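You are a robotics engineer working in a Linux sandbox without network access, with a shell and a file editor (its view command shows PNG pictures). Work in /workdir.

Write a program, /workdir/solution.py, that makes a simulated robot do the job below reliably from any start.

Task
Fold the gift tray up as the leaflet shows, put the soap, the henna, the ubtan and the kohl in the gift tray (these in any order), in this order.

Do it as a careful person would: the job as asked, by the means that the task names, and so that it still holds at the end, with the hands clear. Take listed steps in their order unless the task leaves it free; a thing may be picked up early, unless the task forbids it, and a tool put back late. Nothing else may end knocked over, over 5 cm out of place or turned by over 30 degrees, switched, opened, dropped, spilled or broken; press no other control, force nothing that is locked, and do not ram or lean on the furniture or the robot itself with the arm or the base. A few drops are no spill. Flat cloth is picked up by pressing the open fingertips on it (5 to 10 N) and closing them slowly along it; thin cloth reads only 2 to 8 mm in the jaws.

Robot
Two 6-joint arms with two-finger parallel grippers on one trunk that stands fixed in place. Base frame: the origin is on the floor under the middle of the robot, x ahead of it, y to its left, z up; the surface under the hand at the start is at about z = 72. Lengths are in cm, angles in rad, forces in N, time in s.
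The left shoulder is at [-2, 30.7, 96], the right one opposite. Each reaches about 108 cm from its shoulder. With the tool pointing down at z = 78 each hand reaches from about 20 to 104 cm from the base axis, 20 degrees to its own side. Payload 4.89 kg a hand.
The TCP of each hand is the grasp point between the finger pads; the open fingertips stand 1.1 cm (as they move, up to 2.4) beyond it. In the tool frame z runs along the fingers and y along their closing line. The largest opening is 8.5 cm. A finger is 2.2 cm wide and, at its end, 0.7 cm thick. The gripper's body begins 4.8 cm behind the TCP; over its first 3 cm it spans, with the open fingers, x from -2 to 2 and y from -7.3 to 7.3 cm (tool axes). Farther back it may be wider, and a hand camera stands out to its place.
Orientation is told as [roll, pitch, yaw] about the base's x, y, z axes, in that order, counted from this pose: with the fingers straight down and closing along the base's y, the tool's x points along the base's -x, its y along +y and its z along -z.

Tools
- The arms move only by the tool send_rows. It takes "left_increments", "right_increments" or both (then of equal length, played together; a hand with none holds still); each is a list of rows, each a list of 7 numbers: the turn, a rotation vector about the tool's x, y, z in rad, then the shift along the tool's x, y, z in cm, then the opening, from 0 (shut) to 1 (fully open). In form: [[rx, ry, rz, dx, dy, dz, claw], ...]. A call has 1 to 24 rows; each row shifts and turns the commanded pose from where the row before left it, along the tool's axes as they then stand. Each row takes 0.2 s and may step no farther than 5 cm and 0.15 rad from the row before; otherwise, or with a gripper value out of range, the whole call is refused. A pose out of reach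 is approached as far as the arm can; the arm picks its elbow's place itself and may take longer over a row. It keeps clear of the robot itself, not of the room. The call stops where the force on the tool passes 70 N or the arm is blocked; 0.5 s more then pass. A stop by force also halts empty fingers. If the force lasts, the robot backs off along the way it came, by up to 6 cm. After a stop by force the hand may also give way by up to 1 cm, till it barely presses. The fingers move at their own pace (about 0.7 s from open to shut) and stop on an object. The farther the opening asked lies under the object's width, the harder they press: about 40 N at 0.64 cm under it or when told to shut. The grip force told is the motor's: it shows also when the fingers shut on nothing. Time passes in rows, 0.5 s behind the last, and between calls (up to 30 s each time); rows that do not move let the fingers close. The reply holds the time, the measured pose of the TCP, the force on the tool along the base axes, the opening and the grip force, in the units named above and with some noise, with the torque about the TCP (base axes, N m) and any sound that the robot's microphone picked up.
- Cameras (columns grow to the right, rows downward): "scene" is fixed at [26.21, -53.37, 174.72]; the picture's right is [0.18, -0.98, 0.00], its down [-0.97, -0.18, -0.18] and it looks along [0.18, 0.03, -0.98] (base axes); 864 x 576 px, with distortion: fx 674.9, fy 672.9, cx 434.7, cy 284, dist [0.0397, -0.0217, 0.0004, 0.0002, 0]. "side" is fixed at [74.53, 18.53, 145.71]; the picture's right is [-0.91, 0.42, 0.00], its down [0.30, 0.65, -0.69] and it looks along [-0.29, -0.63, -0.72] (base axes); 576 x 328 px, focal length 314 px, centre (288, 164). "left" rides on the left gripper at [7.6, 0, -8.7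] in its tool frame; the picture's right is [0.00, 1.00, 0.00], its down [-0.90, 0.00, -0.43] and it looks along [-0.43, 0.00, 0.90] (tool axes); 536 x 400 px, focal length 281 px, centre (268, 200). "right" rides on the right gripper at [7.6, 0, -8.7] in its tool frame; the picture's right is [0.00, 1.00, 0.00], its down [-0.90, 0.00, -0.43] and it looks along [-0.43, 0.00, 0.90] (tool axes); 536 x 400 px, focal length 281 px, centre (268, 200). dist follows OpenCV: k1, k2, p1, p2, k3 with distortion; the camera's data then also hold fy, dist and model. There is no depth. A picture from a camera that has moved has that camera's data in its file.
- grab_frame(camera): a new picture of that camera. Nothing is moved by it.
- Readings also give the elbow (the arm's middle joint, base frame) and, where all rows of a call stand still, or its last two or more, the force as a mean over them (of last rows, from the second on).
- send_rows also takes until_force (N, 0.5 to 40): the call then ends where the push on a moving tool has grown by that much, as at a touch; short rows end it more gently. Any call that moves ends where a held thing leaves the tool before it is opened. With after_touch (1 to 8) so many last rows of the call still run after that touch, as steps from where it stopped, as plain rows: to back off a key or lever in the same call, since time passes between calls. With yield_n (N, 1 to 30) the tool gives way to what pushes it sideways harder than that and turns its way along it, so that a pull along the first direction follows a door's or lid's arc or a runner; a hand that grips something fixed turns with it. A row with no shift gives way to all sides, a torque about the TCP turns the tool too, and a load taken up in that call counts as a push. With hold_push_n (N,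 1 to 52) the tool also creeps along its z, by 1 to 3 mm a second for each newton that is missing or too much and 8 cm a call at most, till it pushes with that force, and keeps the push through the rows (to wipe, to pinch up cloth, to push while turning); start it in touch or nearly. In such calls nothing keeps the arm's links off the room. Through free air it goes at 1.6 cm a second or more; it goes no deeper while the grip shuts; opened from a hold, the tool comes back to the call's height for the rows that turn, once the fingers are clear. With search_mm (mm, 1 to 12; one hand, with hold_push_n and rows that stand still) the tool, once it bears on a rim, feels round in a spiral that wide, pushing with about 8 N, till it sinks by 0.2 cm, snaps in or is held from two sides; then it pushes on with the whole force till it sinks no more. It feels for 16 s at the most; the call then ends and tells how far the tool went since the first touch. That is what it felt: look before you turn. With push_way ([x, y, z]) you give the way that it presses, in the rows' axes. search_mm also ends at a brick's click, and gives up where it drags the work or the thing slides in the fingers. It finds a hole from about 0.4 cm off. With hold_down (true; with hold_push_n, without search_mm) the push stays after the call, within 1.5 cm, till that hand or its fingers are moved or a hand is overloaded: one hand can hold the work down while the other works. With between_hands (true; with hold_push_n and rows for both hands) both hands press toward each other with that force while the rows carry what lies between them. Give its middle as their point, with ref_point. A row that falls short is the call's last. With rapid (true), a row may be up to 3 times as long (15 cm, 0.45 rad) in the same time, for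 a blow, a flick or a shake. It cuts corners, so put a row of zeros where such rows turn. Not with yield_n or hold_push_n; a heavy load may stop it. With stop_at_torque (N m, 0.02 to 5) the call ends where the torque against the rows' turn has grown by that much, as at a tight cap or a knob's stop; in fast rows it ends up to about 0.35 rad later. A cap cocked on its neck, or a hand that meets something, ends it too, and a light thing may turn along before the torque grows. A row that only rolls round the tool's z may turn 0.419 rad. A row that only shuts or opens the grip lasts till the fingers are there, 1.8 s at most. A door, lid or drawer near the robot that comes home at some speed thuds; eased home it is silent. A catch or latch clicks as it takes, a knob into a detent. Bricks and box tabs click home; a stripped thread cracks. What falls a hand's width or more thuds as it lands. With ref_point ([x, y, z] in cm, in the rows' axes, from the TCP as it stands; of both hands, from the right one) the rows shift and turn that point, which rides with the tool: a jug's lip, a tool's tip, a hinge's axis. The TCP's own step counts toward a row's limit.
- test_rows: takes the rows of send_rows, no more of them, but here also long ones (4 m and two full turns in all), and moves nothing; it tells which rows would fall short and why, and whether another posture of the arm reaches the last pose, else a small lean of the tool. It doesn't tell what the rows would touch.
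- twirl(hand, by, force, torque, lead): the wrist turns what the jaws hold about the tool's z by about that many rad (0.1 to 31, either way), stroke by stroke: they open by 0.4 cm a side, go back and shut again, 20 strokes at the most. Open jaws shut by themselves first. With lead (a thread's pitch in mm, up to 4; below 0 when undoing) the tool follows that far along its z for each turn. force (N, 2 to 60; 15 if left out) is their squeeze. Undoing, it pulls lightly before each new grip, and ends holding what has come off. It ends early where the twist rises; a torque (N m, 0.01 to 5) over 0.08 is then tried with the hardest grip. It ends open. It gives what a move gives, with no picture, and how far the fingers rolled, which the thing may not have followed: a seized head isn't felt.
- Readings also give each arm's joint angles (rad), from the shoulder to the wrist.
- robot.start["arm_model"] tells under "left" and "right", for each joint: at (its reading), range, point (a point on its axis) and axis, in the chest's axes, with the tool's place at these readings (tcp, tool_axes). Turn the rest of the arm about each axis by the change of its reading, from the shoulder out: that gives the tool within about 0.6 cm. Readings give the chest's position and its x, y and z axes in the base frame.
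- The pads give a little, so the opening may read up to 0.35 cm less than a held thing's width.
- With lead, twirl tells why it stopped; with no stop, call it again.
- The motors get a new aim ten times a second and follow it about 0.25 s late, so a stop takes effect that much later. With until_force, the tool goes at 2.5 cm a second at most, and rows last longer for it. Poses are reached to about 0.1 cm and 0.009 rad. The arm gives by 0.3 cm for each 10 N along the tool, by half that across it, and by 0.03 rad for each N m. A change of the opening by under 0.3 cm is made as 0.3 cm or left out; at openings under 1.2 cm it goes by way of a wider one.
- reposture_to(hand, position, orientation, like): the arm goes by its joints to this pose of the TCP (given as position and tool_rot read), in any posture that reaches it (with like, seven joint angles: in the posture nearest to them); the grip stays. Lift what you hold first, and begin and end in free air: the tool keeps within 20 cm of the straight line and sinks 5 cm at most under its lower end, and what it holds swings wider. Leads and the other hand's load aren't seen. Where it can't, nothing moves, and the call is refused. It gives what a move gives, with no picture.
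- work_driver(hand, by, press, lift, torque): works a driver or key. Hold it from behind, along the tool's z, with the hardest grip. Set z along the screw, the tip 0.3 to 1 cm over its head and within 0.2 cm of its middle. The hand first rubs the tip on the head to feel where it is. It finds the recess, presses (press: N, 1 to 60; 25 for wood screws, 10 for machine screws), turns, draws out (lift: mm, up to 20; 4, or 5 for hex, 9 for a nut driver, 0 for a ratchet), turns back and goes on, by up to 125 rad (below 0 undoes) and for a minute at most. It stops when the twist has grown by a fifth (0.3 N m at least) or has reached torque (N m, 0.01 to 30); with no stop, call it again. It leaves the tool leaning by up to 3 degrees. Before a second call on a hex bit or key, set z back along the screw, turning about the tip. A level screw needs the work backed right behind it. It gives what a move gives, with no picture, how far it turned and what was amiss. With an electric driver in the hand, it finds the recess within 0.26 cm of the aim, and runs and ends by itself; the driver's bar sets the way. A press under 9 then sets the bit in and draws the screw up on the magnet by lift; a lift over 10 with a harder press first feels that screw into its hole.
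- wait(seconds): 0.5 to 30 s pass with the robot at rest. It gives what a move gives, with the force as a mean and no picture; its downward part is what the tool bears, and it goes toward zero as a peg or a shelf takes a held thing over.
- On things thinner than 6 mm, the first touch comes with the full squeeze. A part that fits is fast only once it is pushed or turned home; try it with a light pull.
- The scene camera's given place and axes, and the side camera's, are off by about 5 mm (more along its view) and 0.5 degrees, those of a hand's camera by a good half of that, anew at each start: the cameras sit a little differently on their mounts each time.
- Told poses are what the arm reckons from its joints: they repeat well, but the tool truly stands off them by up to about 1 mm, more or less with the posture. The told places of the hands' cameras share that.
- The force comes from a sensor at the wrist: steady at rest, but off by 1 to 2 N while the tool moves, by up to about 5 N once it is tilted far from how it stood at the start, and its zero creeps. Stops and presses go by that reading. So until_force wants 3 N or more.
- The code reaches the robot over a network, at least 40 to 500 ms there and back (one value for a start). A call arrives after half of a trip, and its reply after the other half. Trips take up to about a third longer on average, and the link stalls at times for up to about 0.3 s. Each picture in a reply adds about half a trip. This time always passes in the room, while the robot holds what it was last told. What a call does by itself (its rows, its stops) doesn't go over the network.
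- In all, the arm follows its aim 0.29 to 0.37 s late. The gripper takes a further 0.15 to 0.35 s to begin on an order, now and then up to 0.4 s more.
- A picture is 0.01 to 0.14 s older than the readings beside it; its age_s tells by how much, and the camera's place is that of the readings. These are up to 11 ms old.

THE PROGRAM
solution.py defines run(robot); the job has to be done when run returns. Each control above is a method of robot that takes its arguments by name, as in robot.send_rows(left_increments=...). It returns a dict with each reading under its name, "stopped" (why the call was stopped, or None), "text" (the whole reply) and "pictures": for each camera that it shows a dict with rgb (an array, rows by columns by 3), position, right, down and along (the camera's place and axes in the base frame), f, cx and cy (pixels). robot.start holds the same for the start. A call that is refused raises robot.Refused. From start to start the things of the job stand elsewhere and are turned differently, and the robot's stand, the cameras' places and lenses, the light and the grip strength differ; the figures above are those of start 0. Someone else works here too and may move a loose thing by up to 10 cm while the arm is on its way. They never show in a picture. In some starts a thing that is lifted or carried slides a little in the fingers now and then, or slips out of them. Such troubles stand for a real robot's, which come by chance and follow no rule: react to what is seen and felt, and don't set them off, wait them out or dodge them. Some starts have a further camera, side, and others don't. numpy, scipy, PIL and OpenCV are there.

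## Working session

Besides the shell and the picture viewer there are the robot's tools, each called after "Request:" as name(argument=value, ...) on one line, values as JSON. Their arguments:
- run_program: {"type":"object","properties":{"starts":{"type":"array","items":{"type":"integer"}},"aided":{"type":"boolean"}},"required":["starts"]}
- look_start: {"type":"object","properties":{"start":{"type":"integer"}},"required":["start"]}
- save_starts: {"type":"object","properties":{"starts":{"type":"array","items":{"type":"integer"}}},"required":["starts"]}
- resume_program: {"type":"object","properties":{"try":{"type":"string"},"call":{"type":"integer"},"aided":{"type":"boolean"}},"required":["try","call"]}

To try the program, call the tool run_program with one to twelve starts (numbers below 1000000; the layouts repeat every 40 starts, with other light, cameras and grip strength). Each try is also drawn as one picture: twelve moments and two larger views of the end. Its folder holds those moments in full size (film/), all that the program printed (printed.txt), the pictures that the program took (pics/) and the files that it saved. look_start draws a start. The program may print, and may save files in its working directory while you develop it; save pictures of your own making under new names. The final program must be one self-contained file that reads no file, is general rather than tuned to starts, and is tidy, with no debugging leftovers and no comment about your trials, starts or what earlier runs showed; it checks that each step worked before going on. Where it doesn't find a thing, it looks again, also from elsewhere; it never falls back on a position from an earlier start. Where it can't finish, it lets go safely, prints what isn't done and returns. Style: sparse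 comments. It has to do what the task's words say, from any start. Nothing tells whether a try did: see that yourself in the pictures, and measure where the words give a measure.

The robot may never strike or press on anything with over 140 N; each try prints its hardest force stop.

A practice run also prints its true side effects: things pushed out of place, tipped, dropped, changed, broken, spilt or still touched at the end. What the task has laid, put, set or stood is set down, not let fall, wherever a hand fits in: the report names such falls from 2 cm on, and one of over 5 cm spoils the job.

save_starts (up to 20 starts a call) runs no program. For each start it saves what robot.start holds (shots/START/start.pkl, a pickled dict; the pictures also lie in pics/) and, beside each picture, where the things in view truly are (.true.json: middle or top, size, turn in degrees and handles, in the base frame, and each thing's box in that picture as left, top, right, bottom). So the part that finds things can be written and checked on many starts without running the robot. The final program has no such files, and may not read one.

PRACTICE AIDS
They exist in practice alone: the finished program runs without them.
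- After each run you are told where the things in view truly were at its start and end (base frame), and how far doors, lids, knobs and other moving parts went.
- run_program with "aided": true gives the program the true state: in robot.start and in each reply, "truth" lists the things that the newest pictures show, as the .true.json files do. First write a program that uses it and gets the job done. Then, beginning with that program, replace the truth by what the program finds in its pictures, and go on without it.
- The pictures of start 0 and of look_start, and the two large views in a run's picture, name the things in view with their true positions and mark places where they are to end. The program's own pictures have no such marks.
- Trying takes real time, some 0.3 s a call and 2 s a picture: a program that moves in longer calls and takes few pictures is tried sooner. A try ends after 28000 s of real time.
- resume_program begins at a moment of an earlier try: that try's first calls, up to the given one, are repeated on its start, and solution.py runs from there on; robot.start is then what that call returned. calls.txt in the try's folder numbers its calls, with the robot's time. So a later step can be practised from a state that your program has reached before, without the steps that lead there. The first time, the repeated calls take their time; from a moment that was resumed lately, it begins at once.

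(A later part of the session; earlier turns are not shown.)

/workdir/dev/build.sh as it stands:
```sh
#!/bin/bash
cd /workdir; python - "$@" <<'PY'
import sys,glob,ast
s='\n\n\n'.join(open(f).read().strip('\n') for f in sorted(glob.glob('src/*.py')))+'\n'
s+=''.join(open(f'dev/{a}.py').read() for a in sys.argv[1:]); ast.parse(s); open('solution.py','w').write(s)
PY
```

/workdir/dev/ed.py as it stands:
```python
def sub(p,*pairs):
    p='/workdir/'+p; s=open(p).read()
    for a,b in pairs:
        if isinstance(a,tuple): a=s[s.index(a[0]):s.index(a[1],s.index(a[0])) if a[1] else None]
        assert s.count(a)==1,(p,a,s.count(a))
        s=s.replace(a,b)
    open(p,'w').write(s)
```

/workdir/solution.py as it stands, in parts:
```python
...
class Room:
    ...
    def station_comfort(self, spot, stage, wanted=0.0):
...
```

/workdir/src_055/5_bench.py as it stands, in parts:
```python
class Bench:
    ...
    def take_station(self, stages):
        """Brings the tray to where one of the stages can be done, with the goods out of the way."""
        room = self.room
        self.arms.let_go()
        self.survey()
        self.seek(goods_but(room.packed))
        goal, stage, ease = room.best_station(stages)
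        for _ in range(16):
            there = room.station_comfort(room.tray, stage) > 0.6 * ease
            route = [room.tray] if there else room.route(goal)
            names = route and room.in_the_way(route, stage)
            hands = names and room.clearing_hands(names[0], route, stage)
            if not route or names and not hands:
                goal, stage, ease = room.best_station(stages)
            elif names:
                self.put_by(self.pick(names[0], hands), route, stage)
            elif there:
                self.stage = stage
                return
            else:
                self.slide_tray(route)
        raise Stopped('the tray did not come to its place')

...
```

```bash
cd /workdir && cat src/6_job.py
```

```text
class Job:
    """The leaflet's steps and the packing, each checked and repeated where it failed."""

    def __init__(self, robot):
        self.bench = Bench(robot)
        self.arms, self.room = self.bench.arms, self.bench.room
        self.creases, self.overfold = {}, {}
        self.blocked = dict.fromkeys(GOODS, 0)

    def attempt(self, what, step, *arguments):
        for _ in range(6):
            try:
                if step(*arguments):
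                    return
            except Stopped:
                with suppress(Stopped):
                    self.bench.back_off()
        raise Unfinished(what)

    def fold(self):
        for sy in (-1, 1):
            self.attempt('a long wall does not stand', self.raise_wall, sy)
        hands = self.bench.stage[1], OTHER[self.bench.stage[1]]
        for hand, sy in product(hands, (-1, 1)):
            self.attempt('an ear is not turned in', self.turn_ear, hand, sy)
        for hand in reversed(hands):
            self.attempt('an end wall is not locked', self.close_end, hand)

    def prepare(self, stages, y):
        """Gets the tray to a station and held down there; tells which hand is free to fold."""
        bench, room = self.bench, self.room
        for _ in range(4):
            if bench.stage not in stages or room.station_comfort(room.tray, bench.stage) < 0.05:
                bench.take_station(stages)
                self.arms.rest(OTHER[bench.stage[1]])
                bench.track(bench.look(bench.stage[1]))
                continue
            hand = bench.stage[1]
            if bench.holds(OTHER[hand], y):
                return hand
            bench.hold(OTHER[hand], y)
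            bench.track(bench.look(hand))
        raise Stopped('the tray could not be held down')

    def measure(self, hand, crease):
        """Looks how far a wall or an ear stays folded."""
        room, wall = self.room, (0, crease[1])
        room.loose_crease = None
        view = self.bench.look(hand)
        for _ in range(2):
            room.folds[wall] = (crease_angle(view, room.tray, room.folds, wall)
                                or fold_state([view], room.tray, room.folds, wall))
            if crease != wall:
                room.folds[crease] = crease_angle(view, room.tray, room.folds, crease)
            self.bench.track(view)
        # Card keeps only a share of a fold, so one that fell short is bent farther next time.
        rest, last = room.folds[crease], self.overfold[crease]
        if rest > 50:
            self.overfold[crease] = min(last * 86 / rest, last + 20, 172)
        return rest

    def prise(self, hand, key, crease, camera, angle):
        """Lifts a flat panel by its cut edge with the inner face of one open finger.

        Notes where the crease truly lies, and tells whether the edge is now off the table.
        """
        arms, tray, out = self.arms, self.room.tray, vec(*key, 0)
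        # The long flap of an end bows at its inner creases and so grows shorter.
        length, bow = (WALL, 0) if key[1] else (OUTER + STRIP + INNER, 0.45)
        way = turn(Z, tray[2]) @ out

        def pad(u, z):
            point = crease + out * (u - 4.265) + Z * (z + 0.24)
            return tip_pose(tray, point, camera, OPEN, 2.8 * out[:2])

        def arc(a, radius):
            c, s = cos_sin(a)
            return pad(radius * c + CARD / 2 * s, radius * s + CARD / 2 * (1 - c))

        arms.travel(hand, pad(length + 0.9, 10))
        arms.move(hand, [pad(length + 0.9, 0.8)], until_force=12)
        touched = arms.feel(hand, [pad(length + 0.9, -0.6)], 0.2, until_force=3)
        level = arms.pose(hand)[0][2] - pad(0, 0)[0][2]
        if not touched or abs(level) > 0.4:
            raise Stopped('the finger did not come down on the table')
        crease = crease + Z * level
        radius = length - 0.3
        for _ in range(5):
            arms.move(hand, [pad(radius, -0.15)], 0.25)
            push = arms.force(hand) @ way
            if push > 10.5:
                break
            radius -= min(0.45, (12.5 - push) / STIFFNESS)
        else:
            raise Stopped('the finger did not meet the edge')
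        error = radius + (arms.pose(hand)[0] - arms.aim[hand][0]) @ way + 0.12 - length
        crease, radius = crease + out * error, radius - error
        self.creases.setdefault(key, crease)
        arms.move(hand, [arc(t * angle, radius - t * bow) for t in np.linspace(0, 1, 24) ** 1.5])
        held = np.linalg.norm(arms.force(hand)) > 2.5
        arms.wait(3)
        arms.move(hand, [arc(t * angle, radius - t * bow * 0.67) for t in (0.8, 0.6, 0.45)]
                  + [arc(0.45 * angle, length + 1.2)], 0.7)
        arms.move(hand, [at_height(arms.aim[hand], 9)], 2)
        if held or self.room.folds[key] != flat_folds()[key]:
            return True
        self.bench.track(self.bench.look(hand))
        return False

    def raise_wall(self, sy):
        hand = self.prepare([('walls', hand) for hand in SIDE], -1.8 * sy)
        arms, tray, k = self.arms, self.room.tray, SIDE[hand]
        crease, rest = vec(3.5 * k, sy * WALL_Y, 0), self.room.folds[0, sy]
        self.room.loose_crease = 0, sy

        def side(u, z):
            return tip_pose(tray, crease + (1.5 * k, sy * (u + 1.1), z))

        def arc(a):
            radius = np.interp(a, (0, 45, 90), (5.7, 5.5, 4.9))
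            c, s = cos_sin(a)
            return side(radius * c + CARD / 2 * s, radius * s + CARD / 2 * (1 - c) - 0.1)

        if rest < 25 and not self.prise(hand, (0, sy), crease, outward(hand), 33):
            return False
        crease, over = self.creases.get((0, sy), crease), self.overfold.setdefault((0, sy), 146)
        arms.travel(hand, side(7, 5 if rest < 25 else 10))
        arms.move(hand, [side(7, 0.3)], until_force=12)
        arms.move(hand, [arc(a) for a in np.linspace(2, over, 23)])
        arms.wait(8)
        arms.move(hand, [arc(a) for a in np.linspace(over, 70, 8)] + [side(2.5, 5), side(2.5, 12)])
        return self.measure(hand, (0, sy)) > 79

    def turn_ear(self, hand, sy):
        self.prepare([('end', hand)], 0)
        arms, tray, sx = self.arms, self.room.tray, SIDE[hand]
        over = self.overfold.setdefault((sx, sy), 148)
        arms.travel(hand, ear_pose(tray, sx, sy, -45, 10))
        arms.move(hand, [ear_pose(tray, sx, sy, -45)], until_force=12)
        arms.move(hand, [ear_pose(tray, sx, sy, a) for a in np.linspace(-35, over, 20)],
                  until_force=15)
        arms.wait(7)
        arms.move(hand, [ear_pose(tray, sx, sy, a) for a in np.linspace(over, 70, 7)]
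                  + [ear_pose(tray, sx, sy, 70, 12)])
        return self.measure(hand, (sx, sy)) > 72

    def close_end(self, hand):
        arms, room, key = self.arms, self.room, (SIDE[hand], 0)
        self.prepare([('end', hand), ('mend', hand)], 0)
        before, crease = room.folds[key], vec(*key, 0) * END_X
        outer, bend = before[0], sum(before[1:])
        if bend > 35:
            self.prepare([('mend', hand)], 0)
        room.loose_crease, arms.clicked = key, False
        if bend <= 35 and outer + bend / 2 < 20 and not self.prise(hand, key, crease, -90, 25):
            return False
        end = End(room.tray, hand, self.creases.get(key, crease))
        (self.catch_end if bend > 35 else self.roll_end)(hand, end)
        pinched = self.pinch_end(hand, end)
        if pinched:
            self.lock_tabs(hand, end)
        arms.move(hand, [(*arms.aim[hand][:2], 3.6)] * 4 + [end.jaws(1.5, 11, 3.6)], 2)
        self.bench.track(self.bench.look(hand))
        # An end that stands but has not clicked is pressed home once more.
        if room.folds[key] != LOCKED or not (arms.clicked or pinched and before == LOCKED):
            return False
        room.loose_crease = None
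        room.folds.update({(key[0], -1): 90, (key[0], 1): 90, (0, -1): 88, (0, 1): 88})
        return True

    def roll_end(self, hand, end):
        """Raises a straight end flap, rolls it over the ears and gets the jaws astride it."""
        arms = self.arms
        arms.travel(hand, end.side(14.1, 14))
        arms.move(hand, [end.side(14.1, 0.3)], until_force=12)
        arms.move(hand, [end.raising(a, (12.6, 12, 11.2, 10.6)) for a in np.linspace(1, 90, 21)])
        arms.move(hand, [end.rolling(a) for a in np.linspace(0, 90, 14)])
        arms.move(hand, [end.jaws(opening / 2 - 2.87, 7.08, opening) for opening in (0, 2, 4)]
                  + [end.jaws(2.1, 7.08, 6.6)] * 4 + [end.jaws(2.1, 5.7, 6.6)] * 3
                  + [end.jaws(1.2, 5.6, 5.8)] * 4)

    def catch_end(self, hand, end):
        """Gets the jaws astride an end that was rolled before and has sprung back."""
        arms, radii = self.arms, (5.7, 5.6, 5.3, 4.9)
        arms.travel(hand, end.side(13, 14))
        arms.move(hand, [end.side(13, 0.5), end.side(6.7, 0.5)], until_force=20)
        arms.move(hand, [end.raising(a, radii) for a in np.linspace(5, 90, 16)])
        arms.wait(6)
        arms.move(hand, [end.side(4, 4), end.side(9, 4), end.side(9, 15)], 1.5)
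        arms.travel(hand, end.jaws(12.3, 13, 6.3, 22))
        # The inner fingertip rides over the inner wall while the outer one lifts the outer wall.
        way = ((12.3, 6.2, 6.3), (6.8, 6.2, 6.3), (5.8, 5.9, 6.3), (5.2, 5.3, 6.3), (4.8, 4.5, 6.3),
               (3.6, 4.6, 5.8), (2, 4.8, 5.4), (0.4, 5, 5.4))
        arms.move(hand, [end.jaws(*way[0], 22)], until_force=12)
        arms.move(hand, [end.jaws(*stop, 22) for stop in way]
                  + [end.jaws(0.4, 5.7 - lean / 30, 5.3, lean) for lean in (18, 14, 10, 6, 3)], 0.6)

    def pinch_end(self, hand, end):
        """Squeezes the inner wall against the outer one and tells whether they lie together."""
        arms = self.arms
        arms.bear_down(OTHER[hand], 30 * Z)
        # The jaws rise as they close, which lifts the tabs over the floor.
        way = ((0.3, 5.5, 5), (0.2, 4.5, 4.4), (0.2, 3.2, 3.8), (0.2, 2, 3.3), (0.2, 2.2, 2.6),
               (0.2, 2.45, 2), (0.2, 2.7, 1.4), (0.15, 3.1, 0.8), (-0.2, 3.1, 0))
        for stops in (way, way[2:], way[2:]):
            arms.move(hand, [end.jaws(*stop) for stop in stops for _ in range(5)])
            if arms.pose(hand)[2] < 1.15:
                break
        return 0.7 < arms.pose(hand)[2] < 1.15

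    def lock_tabs(self, hand, end):
        """Pushing down in the pinch starts the tabs in their slots; a press on top seats them."""
        arms, jaws = self.arms, end.jaws
        middle = to_local(end.tray, arms.tip(hand))[0]
        end.crease = vec(middle + SIDE[hand] * STRIP / 2, *end.crease[1:])
        for z in np.arange(1.6, -0.5, -0.4):
            if arms.force(hand)[2] < 48:
                arms.move(hand, [jaws(-0.3, z, 0)], 0.15)
            if z < 1:
                arms.wait(3)
            if arms.clicked:
                break
        arms.move(hand, [(*arms.pose(hand)[:2], 0)], 0.3)
        arms.move(hand, [(*arms.aim[hand][:2], 3.6)] * 5 + [jaws(1.5, 10, 3.6)], 2)
        arms.move(hand, [jaws(-0.76, 10, 0)] * 5 + [jaws(-0.76, 7.3, 0)])
        for z in np.arange(6, 4.3, -0.2):
            arms.move(hand, [jaws(-0.76, z, 0)], 0.2)
            if arms.force(hand)[2] > (24 if arms.clicked else 48):
                break
        arms.move(hand, [jaws(-0.76, 10, 0)], 2)

    def pack(self):
        for name in 2 * list(PLACES):
            try:
                self.attempt(f'the {name} did not go into the tray', self.put_in, name)
            except Unfinished as reason:
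                print('Trouble:', reason)

    def put_in(self, name):
        bench, arms, room = self.bench, self.arms, self.room
        if bench.stage != PACKING:
            bench.take_station([PACKING])
            bench.inspect(PACKING[1])
        if name in room.packed:
            return True
        hand = bench.pick(name)
        grip = arms.aim[hand][2]
        place = max((room.place_for(name) + (0, 0, flip) for flip in (0, 180)), key=lambda place:
                    room.comfort([(hand, grip_pose(moved(room.tray, *place), 0, grip))]))
        # It passes the rim nearer to the middle.
        over = place * (0.8, 0.8, 1)
        arms.travel(hand, grip_pose(moved(room.tray, *over), CARRY_HEIGHT, grip))
        if bench.tray_moved(arms.view(hand)):
            bench.inspect(hand)
            arms.travel(hand, grip_pose(moved(room.tray, *over), CARRY_HEIGHT, grip))
        # A thing that finds no way down to the floor in the end rests on the others.
        leeway = 1.5 if self.blocked[name] < 3 else 4
        over, place = moved(room.tray, *over), moved(room.tray, *place)
        if not bench.set_down(hand, over, place, CARD, leeway):
            self.blocked[name] += 1
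            raise Stopped('something is in the way')
        bench.inspect(hand)
        return name in room.packed

    def undone(self):
        room = self.room
        folded = room.folds[-1, 0] == room.folds[1, 0] == LOCKED and not room.loose_crease
        return (([] if folded else ['folding the gift tray'])
                + [f'putting the {name} in the tray' for name in goods_but(room.packed)])


def run(robot):
    job = Job(robot)
    try:
        job.fold()
        job.pack()
    except Exception as reason:
        print('Trouble:', reason)
    job.bench.leave()
    undone = ', '.join(job.undone())
    print(f'Not done: {undone}.' if undone else 'The tray is folded and packed.')
```

```bash
cd /workdir && cat src/3_room.py
```

```text
PACKING = 'pack', 'right'


class Room:
    """Where everything is, and how much space that leaves."""

    def __init__(self):
        self.table = self.leaflet = self.tray = None
        self.folds = flat_folds()
        self.loose_crease = None
        self.goods, self.packed = {}, {}

    def tray_solids(self):
        return [to_base(self.tray, panel) for panel in tray_shape(self.folds)]

    def follow(self, views, tray):
        """The tray's spot and how well it fits; a crease that was let go halfway is judged anew."""
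        crease = self.loose_crease
        for _ in range(3 if crease else 1):
            if crease:
                self.folds[crease] = fold_state(views, tray, self.folds, crease)
            tray, share = follow_tray(views, tray, self.folds, self.table, self.leaflet)
        return tray, share

    def table_margin(self, points):
        return -box_gap(to_local(self.table, points), np.divide(TABLE_SIZE, 2)).max()

    def gaps(self, points):
        """Distances from the leaflet, the room's walls and the robot's trunk."""
        x, y, z = to_local(self.leaflet, points).T
        face = np.max([0.465 * z - 0.885 * (y + 9.6), 0.18 * z + 0.98 * (y - 9.6), z - 27], 0)
        flank = np.abs(x) - LEAFLET_WIDTH / 2
        leaflet = np.where((face > 0) & (flank > 0), np.hypot(face, flank), np.maximum(face, flank))
        walls = (np.divide(TABLE_SIZE, 2) - to_local(self.table, points)[:, :2]).min(1)
        trunk = box_gap(points - (2.25, 0, 77.7), (14.25, 55.5, 2)) - 0.7
        return np.min([leaflet, walls, trunk], 0)

    def clearance(self, hand, pose, others=None):
        """The arm's least gap to the room, itself and other balls; below 0 if out of reach."""
        q = joints_for(hand, pose)
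        if q is None:
            return -9.0
        links = arm_at(hand, q)[2]
        gripper = balls_of(hand_links(pose))
        balls = np.vstack([balls_of(links[2:]), gripper])
        gap = min((self.gaps(balls[:, :3]) - balls[:, 3]).min(),
                  ball_gap(gripper, balls_of(links[:4])))
        return gap if others is None else min(gap, ball_gap(body_of(hand, pose, q), others))

    def comfort(self, poses, wanted=0.0):
        """0 where one of the poses is barely possible, 1 where all have room to spare."""
        ease = 1.0
        for hand, pose in poses:
            q = joints_for(hand, pose)
            ease = -1 if q is None else min(ease, (q[2] - 0.3) / 0.5, (2.78 - q[2]) / 0.25)
            if ease < wanted:
                return ease
        for hand, pose in poses:
            ease = min(ease, self.clearance(hand, pose) / 3)
            if ease < wanted:
                break
        return ease

    def station_comfort(self, spot, stage, wanted=0.0):
        poses, touches = stage_poses(spot, *stage)
        floor = prism(rectangle(2 * END_X, 2 * WALL_Y), 0, 0)
        ease = min(self.table_margin(to_base(spot, [*floor, *touches])) - 0.4,
                   self.gaps(to_base(spot, self.tray_rim)).min() / 1.5)
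        if ease >= wanted:
            ease = min(ease, self.comfort(poses, wanted))
        if ease >= wanted and stage != PACKING:
            bodies = [np.vstack([body_of(*each) for each in poses if each[0] == hand])
                      for hand in SIDE]
            ease = min(ease, (ball_gap(*bodies) - 0.5) / 2.5)
        return ease

    def best_station(self, stages):
        """The spot for the tray and the stage that give most comfort for least rearranging."""
        def effort(spot):
            return 0.1 + np.hypot(*(spot - self.tray)[:2]) / 200 + abs(spot[2] - self.tray[2]) / 150

        for stage in stages:
            ease = self.station_comfort(self.tray, stage)
            if ease > 0.5:
                return self.tray, stage, ease
        grid = product(range(-36, 37, 4), np.arange(-21, 6, 1.0), range(-40, 61, 10))
        spots = [moved(self.table, *place) for place in grid]
        best, choice = -0.5, None
        for cost, spot in [(0, self.tray)] + sorted(((effort(s), s) for s in spots),
                                                    key=lambda pair: pair[0]):
            if 0.9 - cost <= best:
                break
            for stage in stages:
                wanted = max(best + cost + 0.01, 0.25)
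                ease = self.station_comfort(spot, stage, wanted)
                route = ease >= wanted and self.route(spot)
                if not route:
                    continue
                names = self.in_the_way(route, stage)
                score = min(ease, 0.9) - cost - 0.1 * len(names)
                if score > best and all(self.clearing_hands(name, route, stage) for name in names):
                    best, choice = score, (spot, stage, ease)
        if choice is None:
            raise Unfinished('there is no place where both hands can work on the tray')
        return choice

    def route(self, goal):
        """Spots along which the tray slides to the goal without meeting the room."""
        least = min(1, self.gaps(to_base(self.tray, self.tray_rim)).min()) - 0.2
        front = vec(*turn(Z, self.table[2])[:2] @ -Y, 0)
        for drop, (shift, spin) in product((0, 3, 6), ((0.5, 0.5), (0.1, 0.9), (0.9, 0.1))):
            via = self.tray + (goal - self.tray) * (shift, shift, spin) + drop * front
            spots = [self.tray]
            for end in (via, goal):
                length, angle = np.hypot(*(end - spots[-1])[:2]), abs(end[2] - spots[-1][2])
                count = 2 * int(max(length / 4, angle / 6)) + 2
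                leg = np.linspace(spots[-1], end, count + 1)[1:]
                # Two fingertips turn the tray only while it slides, so a tight turn zigzags.
                leg[::2] += front * max(0.45 * angle - length, 0) / count
                spots += list(leg)
            if all(self.gaps(to_base(spot, self.tray_rim)).min() > least
                   and self.table_margin(centre(spot)) > 6 for spot in spots):
                return spots
        return []

    def work_gaps(self, points, route, stage):
        """Distances of table points from the sliding tray and from the fingers at work."""
        gaps = []
        for panel in tray_shape(self.folds):
            low, high = panel.min(0), panel.max(0)
            gaps += [box_gap(to_local(spot, points) - (low + high) / 2, (high - low)[:2] / 2)
                     for spot in route]
        for _, pose in stage_poses(route[-1], *stage)[0]:
            gaps += [np.hypot(*(points[:, :2] - ball[:2]).T) - ball[3]
                     for ball in balls_of(hand_links(pose)) if ball[2] - ball[3] < TABLE_Z + 3]
        return np.min(gaps, 0)

    def in_the_way(self, route, stage):
        return [name for name, spot in self.goods.items()
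                if self.work_gaps(good_rim(name, spot), route, stage).min() < 1.5]

    def free_places(self, name, hand, route, stage, near):
        """Spots where a hand can leave a thing clear of the work to come, best first."""
        grid = product(range(-56, 53, 3), range(-24, 22, 3))
        places = vec(*[moved(self.table, x, y) for x, y in grid])
        gaps = self.work_gaps(places * (1, 1, 0), route, stage)
        places, gaps = places[gaps > 7], gaps[gaps > 7]
        merit = 3 * np.minimum(gaps, 25) - np.hypot(*(places - near)[:, :2].T)
        places = places[np.argsort(-merit)]
        for wanted, place, yaw in product((0.6, 0.35), places, (-90, -45, -135)):
            spot = place + (0, 0, yaw)
            if (self.comfort([(hand, grip_pose(spot, z, OPEN)) for z in (0, 11)], wanted) >= wanted
                    and self.goods_gap(name, spot) > 3.5):
                yield spot

    def clearing_hands(self, name, route, stage):
        """The hands that can take a thing out of the way and have places to spare for it."""
        spot = self.goods[name]
        hands = {hand for _, hand, _ in self.grips(name, spot)} or SIDE
        return [hand for hand in hands
                if list(islice(self.free_places(name, hand, route, stage, spot), 30, 31))]

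    @property
    def tray_rim(self):
        return tray_rim(tuple(self.folds.items()))

    def goods_gap(self, name, spot):
        """Level distance of a thing at that spot from the tray and from the other goods."""
        rim = good_rim(name, spot)
        gaps = [good_gap(*other, rim) for other in self.goods.items() if other[0] != name]
        gaps += [cdist(rim[:, :2], to_base(self.tray, self.tray_rim)[:, :2]).min(1),
                 box_gap(to_local(self.tray, rim), (END_X, WALL_Y))]
        return np.min(gaps)

    def grips(self, name, spot):
        """Ways to take a thing from above, best first: comfort, hand and the gripped spot."""
        points = [good_rim(*other) for other in self.goods.items() if other[0] != name]
        points += [to_base(self.tray, self.tray_rim[self.tray_rim[:, 2] > 1]), np.zeros(3)]
        others, found = np.pad(np.vstack(points), ((0, 0), (0, 1))), []
        for hand, yaw in product(SIDE, range(0, 360, 30 if name in JARS else 180)):
            held = spot + (0, 0, yaw)
            pose = grip_pose(held, 0, GOODS[name][1] + 2)
            ease = min(self.comfort([(hand, pose), (hand, raised(pose, 10))]),
                       ball_gap(balls_of(hand_links(pose)), others) / 2 + 0.4)
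            if ease > 0.15:
                found.append((ease - abs(joints_for(hand, pose)[5]) / 20, hand, held))
        return sorted(found, key=lambda grip: -grip[0])

    def packing_gaps(self, name, places, yaw):
        """The room left for a thing, the fingers and the knuckles at places in the tray."""
        width = GOODS[name][1]
        parts = (good_shape(name), [prism(rectangle(2.2, width + 2.6), 0, 0)],
                 [prism(rectangle(3.6, width + 6.6), 0, 0)])
        thing, fingers, knuckles = (places[:, None] + rim_of(part, 0.5) @ turn(Z, yaw).T
                                    for part in parts)
        gaps = [-box_gap(points, np.divide(INSIDE, 2)) for points in (thing, knuckles)]
        gaps += [good_gap(*other, points) for other in self.packed.items()
                 for points in (thing, fingers)]
        return np.hstack(gaps).min(1)

    def place_for(self, name):
        """A thing's own place in the tray or, where that is taken, the nearest free one."""
        own = vec(*PLACES[name])
        if self.packing_gaps(name, own[None], own[2])[0] > -0.1:
            return own
        places = vec(*product(np.arange(-8, 8.1, 0.2), np.arange(-4.4, 4.5, 0.2), own[2:]))
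        choices = []
        for spin in range(-90, 90, 5):
            merit = (np.minimum(self.packing_gaps(name, places, own[2] + spin), 0.2)
                     - np.linalg.norm(places - own, axis=1) / 15 - abs(spin) / 150)
            choices.append((merit.max(), *places[merit.argmax(), :2], own[2] + spin))
        return vec(*max(choices)[1:])


def ball_gap(first, second):
    return (cdist(first[:, :3], second[:, :3]) - first[:, 3:] - second[:, 3]).min()


def rim_of(solids, pitch=1.5):
    """Points along the edges of prisms."""
    return np.vstack([np.linspace(a, b, int(np.linalg.norm(b - a) / pitch) + 1, endpoint=False)
                      for solid in solids for face in np.split(solid, 2)
                      for a, b in zip(face, np.roll(face, 1, 0))])


@lru_cache
def own_rim(name):
    return rim_of(good_shape(name))


def good_rim(name, spot):
    return to_base(spot, own_rim(name))


@lru_cache
def tray_rim(folds):
    return rim_of(tray_shape(dict(folds)))


def grip_pose(spot, height, opening):
    return tip_pose(spot, (0, 0, GRIP_HEIGHT + height), 0, opening)


def look_pose(spot, hand, opening=0):
    return tip_pose(spot, (10 * SIDE[hand], -1, 20), -90, opening)


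def inspect_pose(spot, opening):
    return tip_pose(spot, (0, 2.5, 19), -90, opening)


def hold_pose(spot, hand, y, height):
    """The holding hand turns its narrow side to the wall that stands or swings in next to it."""
    x, lean, camera = (4.5, 25, -90) if y else (4, 14, outward(hand))
    return tip_pose(spot, (SIDE[hand] * x, y, height), camera, lean=(SIDE[hand] * lean, 0))


def outward(hand):
    """The bearing that puts a hand's camera over its own end of the tray."""
    return 90 * SIDE[hand] - 90


def ear_pose(spot, sx, sy, angle, height=2.5):
    """Shut fingers behind an ear at that angle, leaning so that their tips touch first."""
    c, s = cos_sin(angle)
    behind = 1.1 * abs(c) + 0.75 * abs(s) + CARD / 2
    point = sx * (EAR_X + 4.5 * c + behind * s), sy * (WALL_Y - 4.5 * s + behind * c), height
    return tip_pose(spot, point, lean=(sx * 11 * s, sy * 7 * c))


class End:
    """Poses at a hand's own end of the tray, by their distance out from its crease and height."""

    def __init__(self, tray, hand, crease):
        self.tray, self.hand, self.crease = tray, hand, crease

    def point(self, out, height):
        return self.crease + (SIDE[self.hand] * out, 0, height)

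    def side(self, out, height):
        """Shut fingers whose inward side is there."""
        return tip_pose(self.tray, self.point(out + 1.1, height), outward(self.hand))

    def raising(self, angle, radii):
        radius = np.interp(angle, (0, 30, 60, 90), radii)
        c, s = cos_sin(angle)
        return self.side(radius * c + CARD / 2 * s, radius * s + CARD / 2 * (1 - c))

    def rolling(self, angle):
        (c, s), (half_c, half_s) = cos_sin(angle), cos_sin(angle / 2)
        return self.side(CARD / 2 * c - STRIP * half_s - 3.5 * s,
                         OUTER + STRIP * half_c + 3.5 * c + CARD / 2 * (1 + s))

    def jaws(self, out, height, opening, lean=0):
        """Jaws astride the end, with the tip of the outer pad there."""
        c, s = cos_sin(lean)
        point = self.point(out - opening / 2 * c, height + opening / 2 * s)
        return tip_pose(self.tray, point, -90, opening, (SIDE[self.hand] * lean, 0))


def stage_poses(spot, kind, hand):
    """The outermost poses of a stage, and the tray points where it touches the table."""
    k = SIDE[hand]
    if kind == 'pack':
        poses = [tip_pose(spot, (x, 0, z), -90, 5) for x in (-6, 6) for z in (1, 12)]
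        return list(product(SIDE, [*poses, inspect_pose(spot, OPEN)])), []
    if kind == 'walls':
        touches, holds = [(3.5 * k, sy * 14.2, 0) for sy in (-1, 1)], (-1.8, 1.8)
        poses = [tip_pose(spot, (5 * k, sy * 14.8, 0)) for sy in (-1, 1)]
        poses += [tip_pose(spot, (3.5 * k, sy * 9.7, 0), outward(hand), OPEN, (0, sy * 3))
                  for sy in (-1, 1)]
    else:
        touches, holds = [(25.5 * k, 0, 0)], (0,)
        poses = [ear_pose(spot, k, sy, angle) for sy in (-1, 1) for angle in (-45, 30, 150)]
        poses += [tip_pose(spot, (20.7 * k, 0, 0), -90, OPEN),
                  tip_pose(spot, (26 * k, 0, 2), outward(hand)),
                  tip_pose(spot, (8.5 * k, 0, 2), outward(hand))]
    if kind == 'mend':
        poses += [tip_pose(spot, (x * k, 0, 6), -90, 6.3, (22 * k, 0)) for x in (8.5, 20.5)]
    poses += [raised(pose, 10) for pose in poses] + [look_pose(spot, hand)]
    return ([(hand, pose) for pose in poses]
            + [(OTHER[hand], hold_pose(spot, OTHER[hand], y, 0)) for y in holds]), touches
```

```bash
cd /workdir && cut -c1-200 runs/055_start206/log.txt | grep -v "track moved 0\.[0-4]" | head -70; for d in runs/05[345]_*; do echo -n "$d: "; grep -c "slid to" $d/log.txt; done
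```

```text
[9 8s] station ('walls', 'right') ([6.9, -12.4, 3.0], [0.0, -14.0, 10.0]) ease 0.89 goods husk
[16 27s]   track moved 1.3 err [-0.2, -0.1, 0.2]
[16 27s] slid to [1.1, -13.5, 7.9] gain 2.0
[18 30s] camera right [[-0.37, 0.27, 0.09, -0.03, 0.09, 0.04], [-0.36, 0.27, 0.1, -0.07, 0.01, -0.08], [-0.37, 0.25, 0.11, 0.02, 0.01, 0.03], [-0.39, 0.26, 0.11, 0.06, 0.11, 0.05]]
[35 74s] prise right False [ 0.    0.16 -0.06]
[45 101s] prise right True [ 0.    0.16 -0.06]
[52 126s] measure (0, -1) over 144 87.0 wall 87.0 | fw=84 lfe=-6 rfe=-6
[59 138s]   track moved 0.5 err [-0.2, -0.3, 0.7]
[67 164s] prise right True [ 0.    0.31 -0.11]
[74 190s] measure (0, 1) over 159 79.0 wall 79.0 | bw=83 fw=84 lbe=-1 lfe=-6 rbe=-1 rfe=-6
[81 216s] measure (0, 1) over 154 89.0 wall 89.0 | bw=92 fw=84 lbe=-32 lfe=-6 rbe=-32 rfe=-6
[87 226s] station ('end', 'right') ([0.6, -13.9, 7.3], [-4.0, -17.0, 10.0]) ease 0.97 goods husk
[94 244s]   track moved 0.8 err [-0.4, -0.2, -0.5]
[94 244s] slid to [-3.4, -16.6, 10.7] gain 2.0
[110 289s] measure (1, -1) over 146 87.0 wall 84.0 | bw=92 fw=79 lbe=-32 lfe=-6 rbe=-32 rfe=86
[117 314s] measure (1, 1) over 153 83.0 wall 83.0 | bw=87 fw=79 lbe=-32 lfe=-6 rbe=84 rfe=86
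[123 324s] station ('end', 'left') ([-3.3, -16.6, 11.3], [-8.0, -17.0, 10.0]) ease 1.00 goods husk
[130 341s]   track moved 0.9 err [-0.4, -0.3, 1.1]
[130 341s] slid to [-7.1, -17.0, 10.3] gain 2.0
[133 350s] camera left [[-0.03, -0.36, 0.24, -0.06, -0.01, 0.08]]
[148 396s] measure (-1, -1) over 146 87.0 wall 84.0 | bw=87 fw=80 lbe=-32 lfe=85 rbe=84 rfe=85
[155 422s] measure (-1, 1) over 150 85.0 wall 85.0 | bw=87 fw=80 lbe=84 lfe=85 rbe=84 rfe=85
[164 447s] prise left True [ 0.2   0.   -0.07]
[178 492s] SOUND heard: click, click
[191 512s] end left True (90, 90, 90) bw=88 fw=88 lfe=90 liw=86 low=90 lwt=93 rbe=84 rfe=85
[197 523s] station ('end', 'right') stay ease 1.00 goods husk
[214 568s] prise right True [-0.05  0.   -0.08]
[227 616s] SOUND heard: click, click
[239 635s] end right True (90, 90, 90) bw=89 fw=89 lfe=90 liw=86 low=90 lwt=93 rfe=90 riw=86 row=90 rwt=95
[245 644s] station ('pack', 'right') ([-7.1, -16.7, 9.4], [-20.0, -18.0, 20.0]) ease 1.00 goods husk
[253 674s]   track moved 1.2 err [0.0, -0.1, -0.0]
[253 674s] slid to [-19.5, -17.7, 25.2] gain 1.3
[256 684s] packed r {}
[264 709s] drew kohl [ 93.15 -29.1   -6.49]
[273 726s] picked kohl right 3.96 18.0
[275 729s] close True [-1.9  0.5 -1.3] was off [2.0, -0.7, 1.0]
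[277 731s]   track moved 2.3 err [-0.1, 0.0, -0.3]
[279 732s] packed r {}
[284 745s] set True [ -0.3   4.1 -90. ] 0.3
[286 747s] packed r {'k': [-0.0, 0.3]}
[289 758s] drew henna [103.83 -52.19  12.31]
[296 773s] drew henna [ 90.49 -48.64  12.31]
[304 787s] picked henna right 4.99 18.6
[307 794s] close False [ 0.2 -0.  -0.3] was off [-0.1, 0.0, 0.0]
[311 805s] set True [  4.8   0.1 -33.5] 0.3
[313 808s] packed r {'h': [0.0, -0.0], 'k': [-0.1, 0.3]}
[321 820s] picked ubtan right 4.72 18.5
[323 822s] close False [-0.3  0.  -0.3] was off [-0.0, -0.0, 0.0]
[327 834s] set True [  0.5  -3.7 -97. ] 0.3
[329 836s] packed r {'h': [0.2, 0.0], 'u': [0.1, -0.1], 'k': [0.0, 0.3]}
[337 849s] picked soap right 4.8 19.2
[339 853s] close False [ 0.1 -0.  -1.6] was off [-0.1, 0.0, -0.3]
[343 864s] set True [ -5.1  -0.  -27. ] 0.3
[345 868s] packed r {'s': [-0.5, 0.0], 'h': [0.0, 0.1], 'u': [-0.1, -0.1], 'k': [-0.1, 0.2]}
[349 872s] The tray is folded and packed.
[349 872s] END
runs/053_start120: 4
runs/053_start121: 5
runs/053_start122: 4
runs/053_start124: 3
runs/053_start125: 2
runs/053_start130: 4
runs/053_start132: 4
runs/053_start134: 0
runs/053_start136: 5
runs/053_start140: 3
runs/053_start145: 3
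runs/053_start149: 3
runs/054_start122: 4
runs/054_start125: 3
runs/054_start132: 4
runs/054_start145: 3
runs/054_start166: 5
runs/054_start171: 4
runs/054_start178: 5
runs/054_start187: 3
runs/055_start187: 2
runs/055_start206: 4
runs/055_start208: 36
runs/055_start219: 4
runs/055_start223: 4
runs/055_start226: 2
```

```bash
cd /workdir && python - <<'EOF'
import sys; sys.path.insert(0,'dev')
from ed import sub
sub('src/5_bench.py',("""            there = room.station_comfort(room.tray, stage) > 0.6 * ease
""","""            near = np.linalg.norm((room.tray - goal) * (1, 1, 0.3)) < 1.3
            there = room.station_comfort(room.tray, stage) > min(0.6 * ease, 0.3 if near else 1)
"""))
EOF
dev/build.sh tail && grep -n "near = " solution.py; cat dev/tail.py | head -60
```

```text
286:            gain, near = 1 + r * (k1 + r * (k2 + r * k3)), r < 1.2
1219:            near = np.linalg.norm((room.tray - goal) * (1, 1, 0.3)) < 1.3


# ---- development tail ----
import builtins, traceback, time
np.set_printoptions(precision=2, suppress=True, linewidth=200)
TRUTH = {}; FRESH = {}; NOW = [0, 0]
def log(*a):
    with open('log.txt', 'a') as f: builtins.print(f'[{NOW[0]} {NOW[1]:.0f}s]', *a, file=f)
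class Spy:
    def __init__(s, r): s.r = r; s.start = r.start; s.Refused = r.Refused; s.note(r.start)
    def note(s, rep):
        if rep.get('truth') and rep.get('pictures'):
            FRESH.clear(); FRESH.update({t['name']: t for t in rep['truth']}); TRUTH.update(FRESH)
        NOW[1] = rep.get('t', NOW[1])
        for l in rep.get('text', '').split('\n'):
            if any(w in l.lower() for w in ('click', 'thud', 'sound', 'heard', 'crack')): log('SOUND', l[:200])
    def __getattr__(s, n):
        def call(**kw):
            rep = getattr(s.r, n)(**kw); NOW[0] += 1; s.note(rep)
            if n == 'send_rows':
                h = 'left' if 'left_increments' in kw else 'right'
                with open('moves.txt', 'a') as f:
                    R = JOB[0].room.tray if JOB and JOB[0].room.tray is not None else vec(0, 0, 0); g = OTHER[h]
                    ax = Rotation.from_euler('xyz', rep[h + '_tool_rot']).as_matrix() @ DOWN
                    fr = [x for x in traceback.extract_stack() if x.name not in ('f', 'call', 'feel', 'move', 'wrapped')][-1]
                    builtins.print(NOW[0], fr.name, fr.lineno, h[0], 'tip', to_local(R, vec(*rep[h + '_position']) + ax[:, 2] * tip_length(min(8.5, rep[h + '_opening']))), 'F', (vec(*rep[h + '_wrist_force']) @ turn(Z, R[2])).round(1), 'w', rep[h + '_opening'], rep[h + '_finger_force'], 'oF', (vec(*rep[g + '_wrist_force']) @ turn(Z, R[2])).round(0), (rep['stopped'] or '')[:60], file=f)
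            return rep
        return call
JOB = []
def spy(cls, name, after=None):
    f = getattr(cls, name)
    def wrapped(self, *a, **kw):
        try: r = f(self, *a, **kw)
        except Stopped as e:
            if not hasattr(e, 'told'): e.told = 1; log('STOPPED in', name, [x.name + str(x.lineno) for x in traceback.extract_tb(e.__traceback__)][1:], str(e)[:200])
            raise
        try: after and after(self, r, *a)
        except Exception as e: log('LOGERR', name, repr(e))
        return r
    setattr(cls, name, wrapped)
def err(spot, name):
    t = FRESH.get(name)
    return t and vec(*(spot[:2] - t['centre'][:2]), 0 if name in JARS else wrap(spot[2] - t['yaw'], 180)).round(1).tolist()
def angles():
    return ' '.join(f"{''.join(w[0] for w in n.split()[2:])}={t['now']:.0f}" for n, t in sorted(FRESH.items()) if abs(t.get('now', 0)) > 0.5)
loc = lambda r, s: vec(*to_local(r.table, centre(s))[:2], s[2] - r.table[2]).round(1).tolist()
def on_track(s, r, v):
    e = err(s.room.tray, 'gift tray')
    if r > 0.6 or e and max(abs(e[0]), abs(e[1])) > 0.25: log('  track moved %.1f err' % r, e)
spy(Bench, 'track', on_track)
spy(Bench, 'look', lambda s, r, h: (h, 1) in SEEN or SEEN.add((h, 1)) or log('camera', h, np.array(s.arms.mount_errors[h]).round(2).tolist())); SEEN = set()
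spy(Room, 'best_station', lambda s, r, st: log('station', r[1], 'stay' if r[0] is s.tray else (loc(s, s.tray), loc(s, r[0])), 'ease %.2f' % r[2], 'goods', ''.join(n[0] for n in s.goods)))
spy(Bench, 'slide_tray', lambda s, r, route: log('slid to', loc(s.room, s.room.tray), 'gain %.1f' % s.turn_gain))
spy(Bench, 'pick', lambda s, r, n, *a: log('picked', n, r, s.arms.reading[r + '_opening'], s.arms.reading[r + '_finger_force']))
spy(Bench, 'set_down', lambda s, r, h, o, spot, fl, *a: log('set', r, vec(*to_local(s.room.tray, centre(spot))[:2], spot[2] - s.room.tray[2]).round(1), fl))
spy(Bench, 'tray_moved', lambda s, r, v: log('close', r, (follow_tray([v], s.room.tray, s.room.folds, s.room.table, s.room.leaflet)[0] - s.room.tray).round(1), 'was off', err(s.room.tray, 'gift tray')))
spy(Bench, 'inspect', lambda s, r, h: log('packed', h[0], {n[0]: (p - PLACES[n])[:2].round(1).tolist() for n, p in s.room.packed.items()}))
spy(Bench, 'draw_out', lambda s, r, n: log('drew', n, s.room.goods.get(n)))
for n in ('survey', 'hold', 'take_station', 'seek', 'back_off'): spy(Bench, n)
spy(Job, "prise", lambda s, r, h, key, c, *a: log("prise", h, r, s.creases[key] - c))
```

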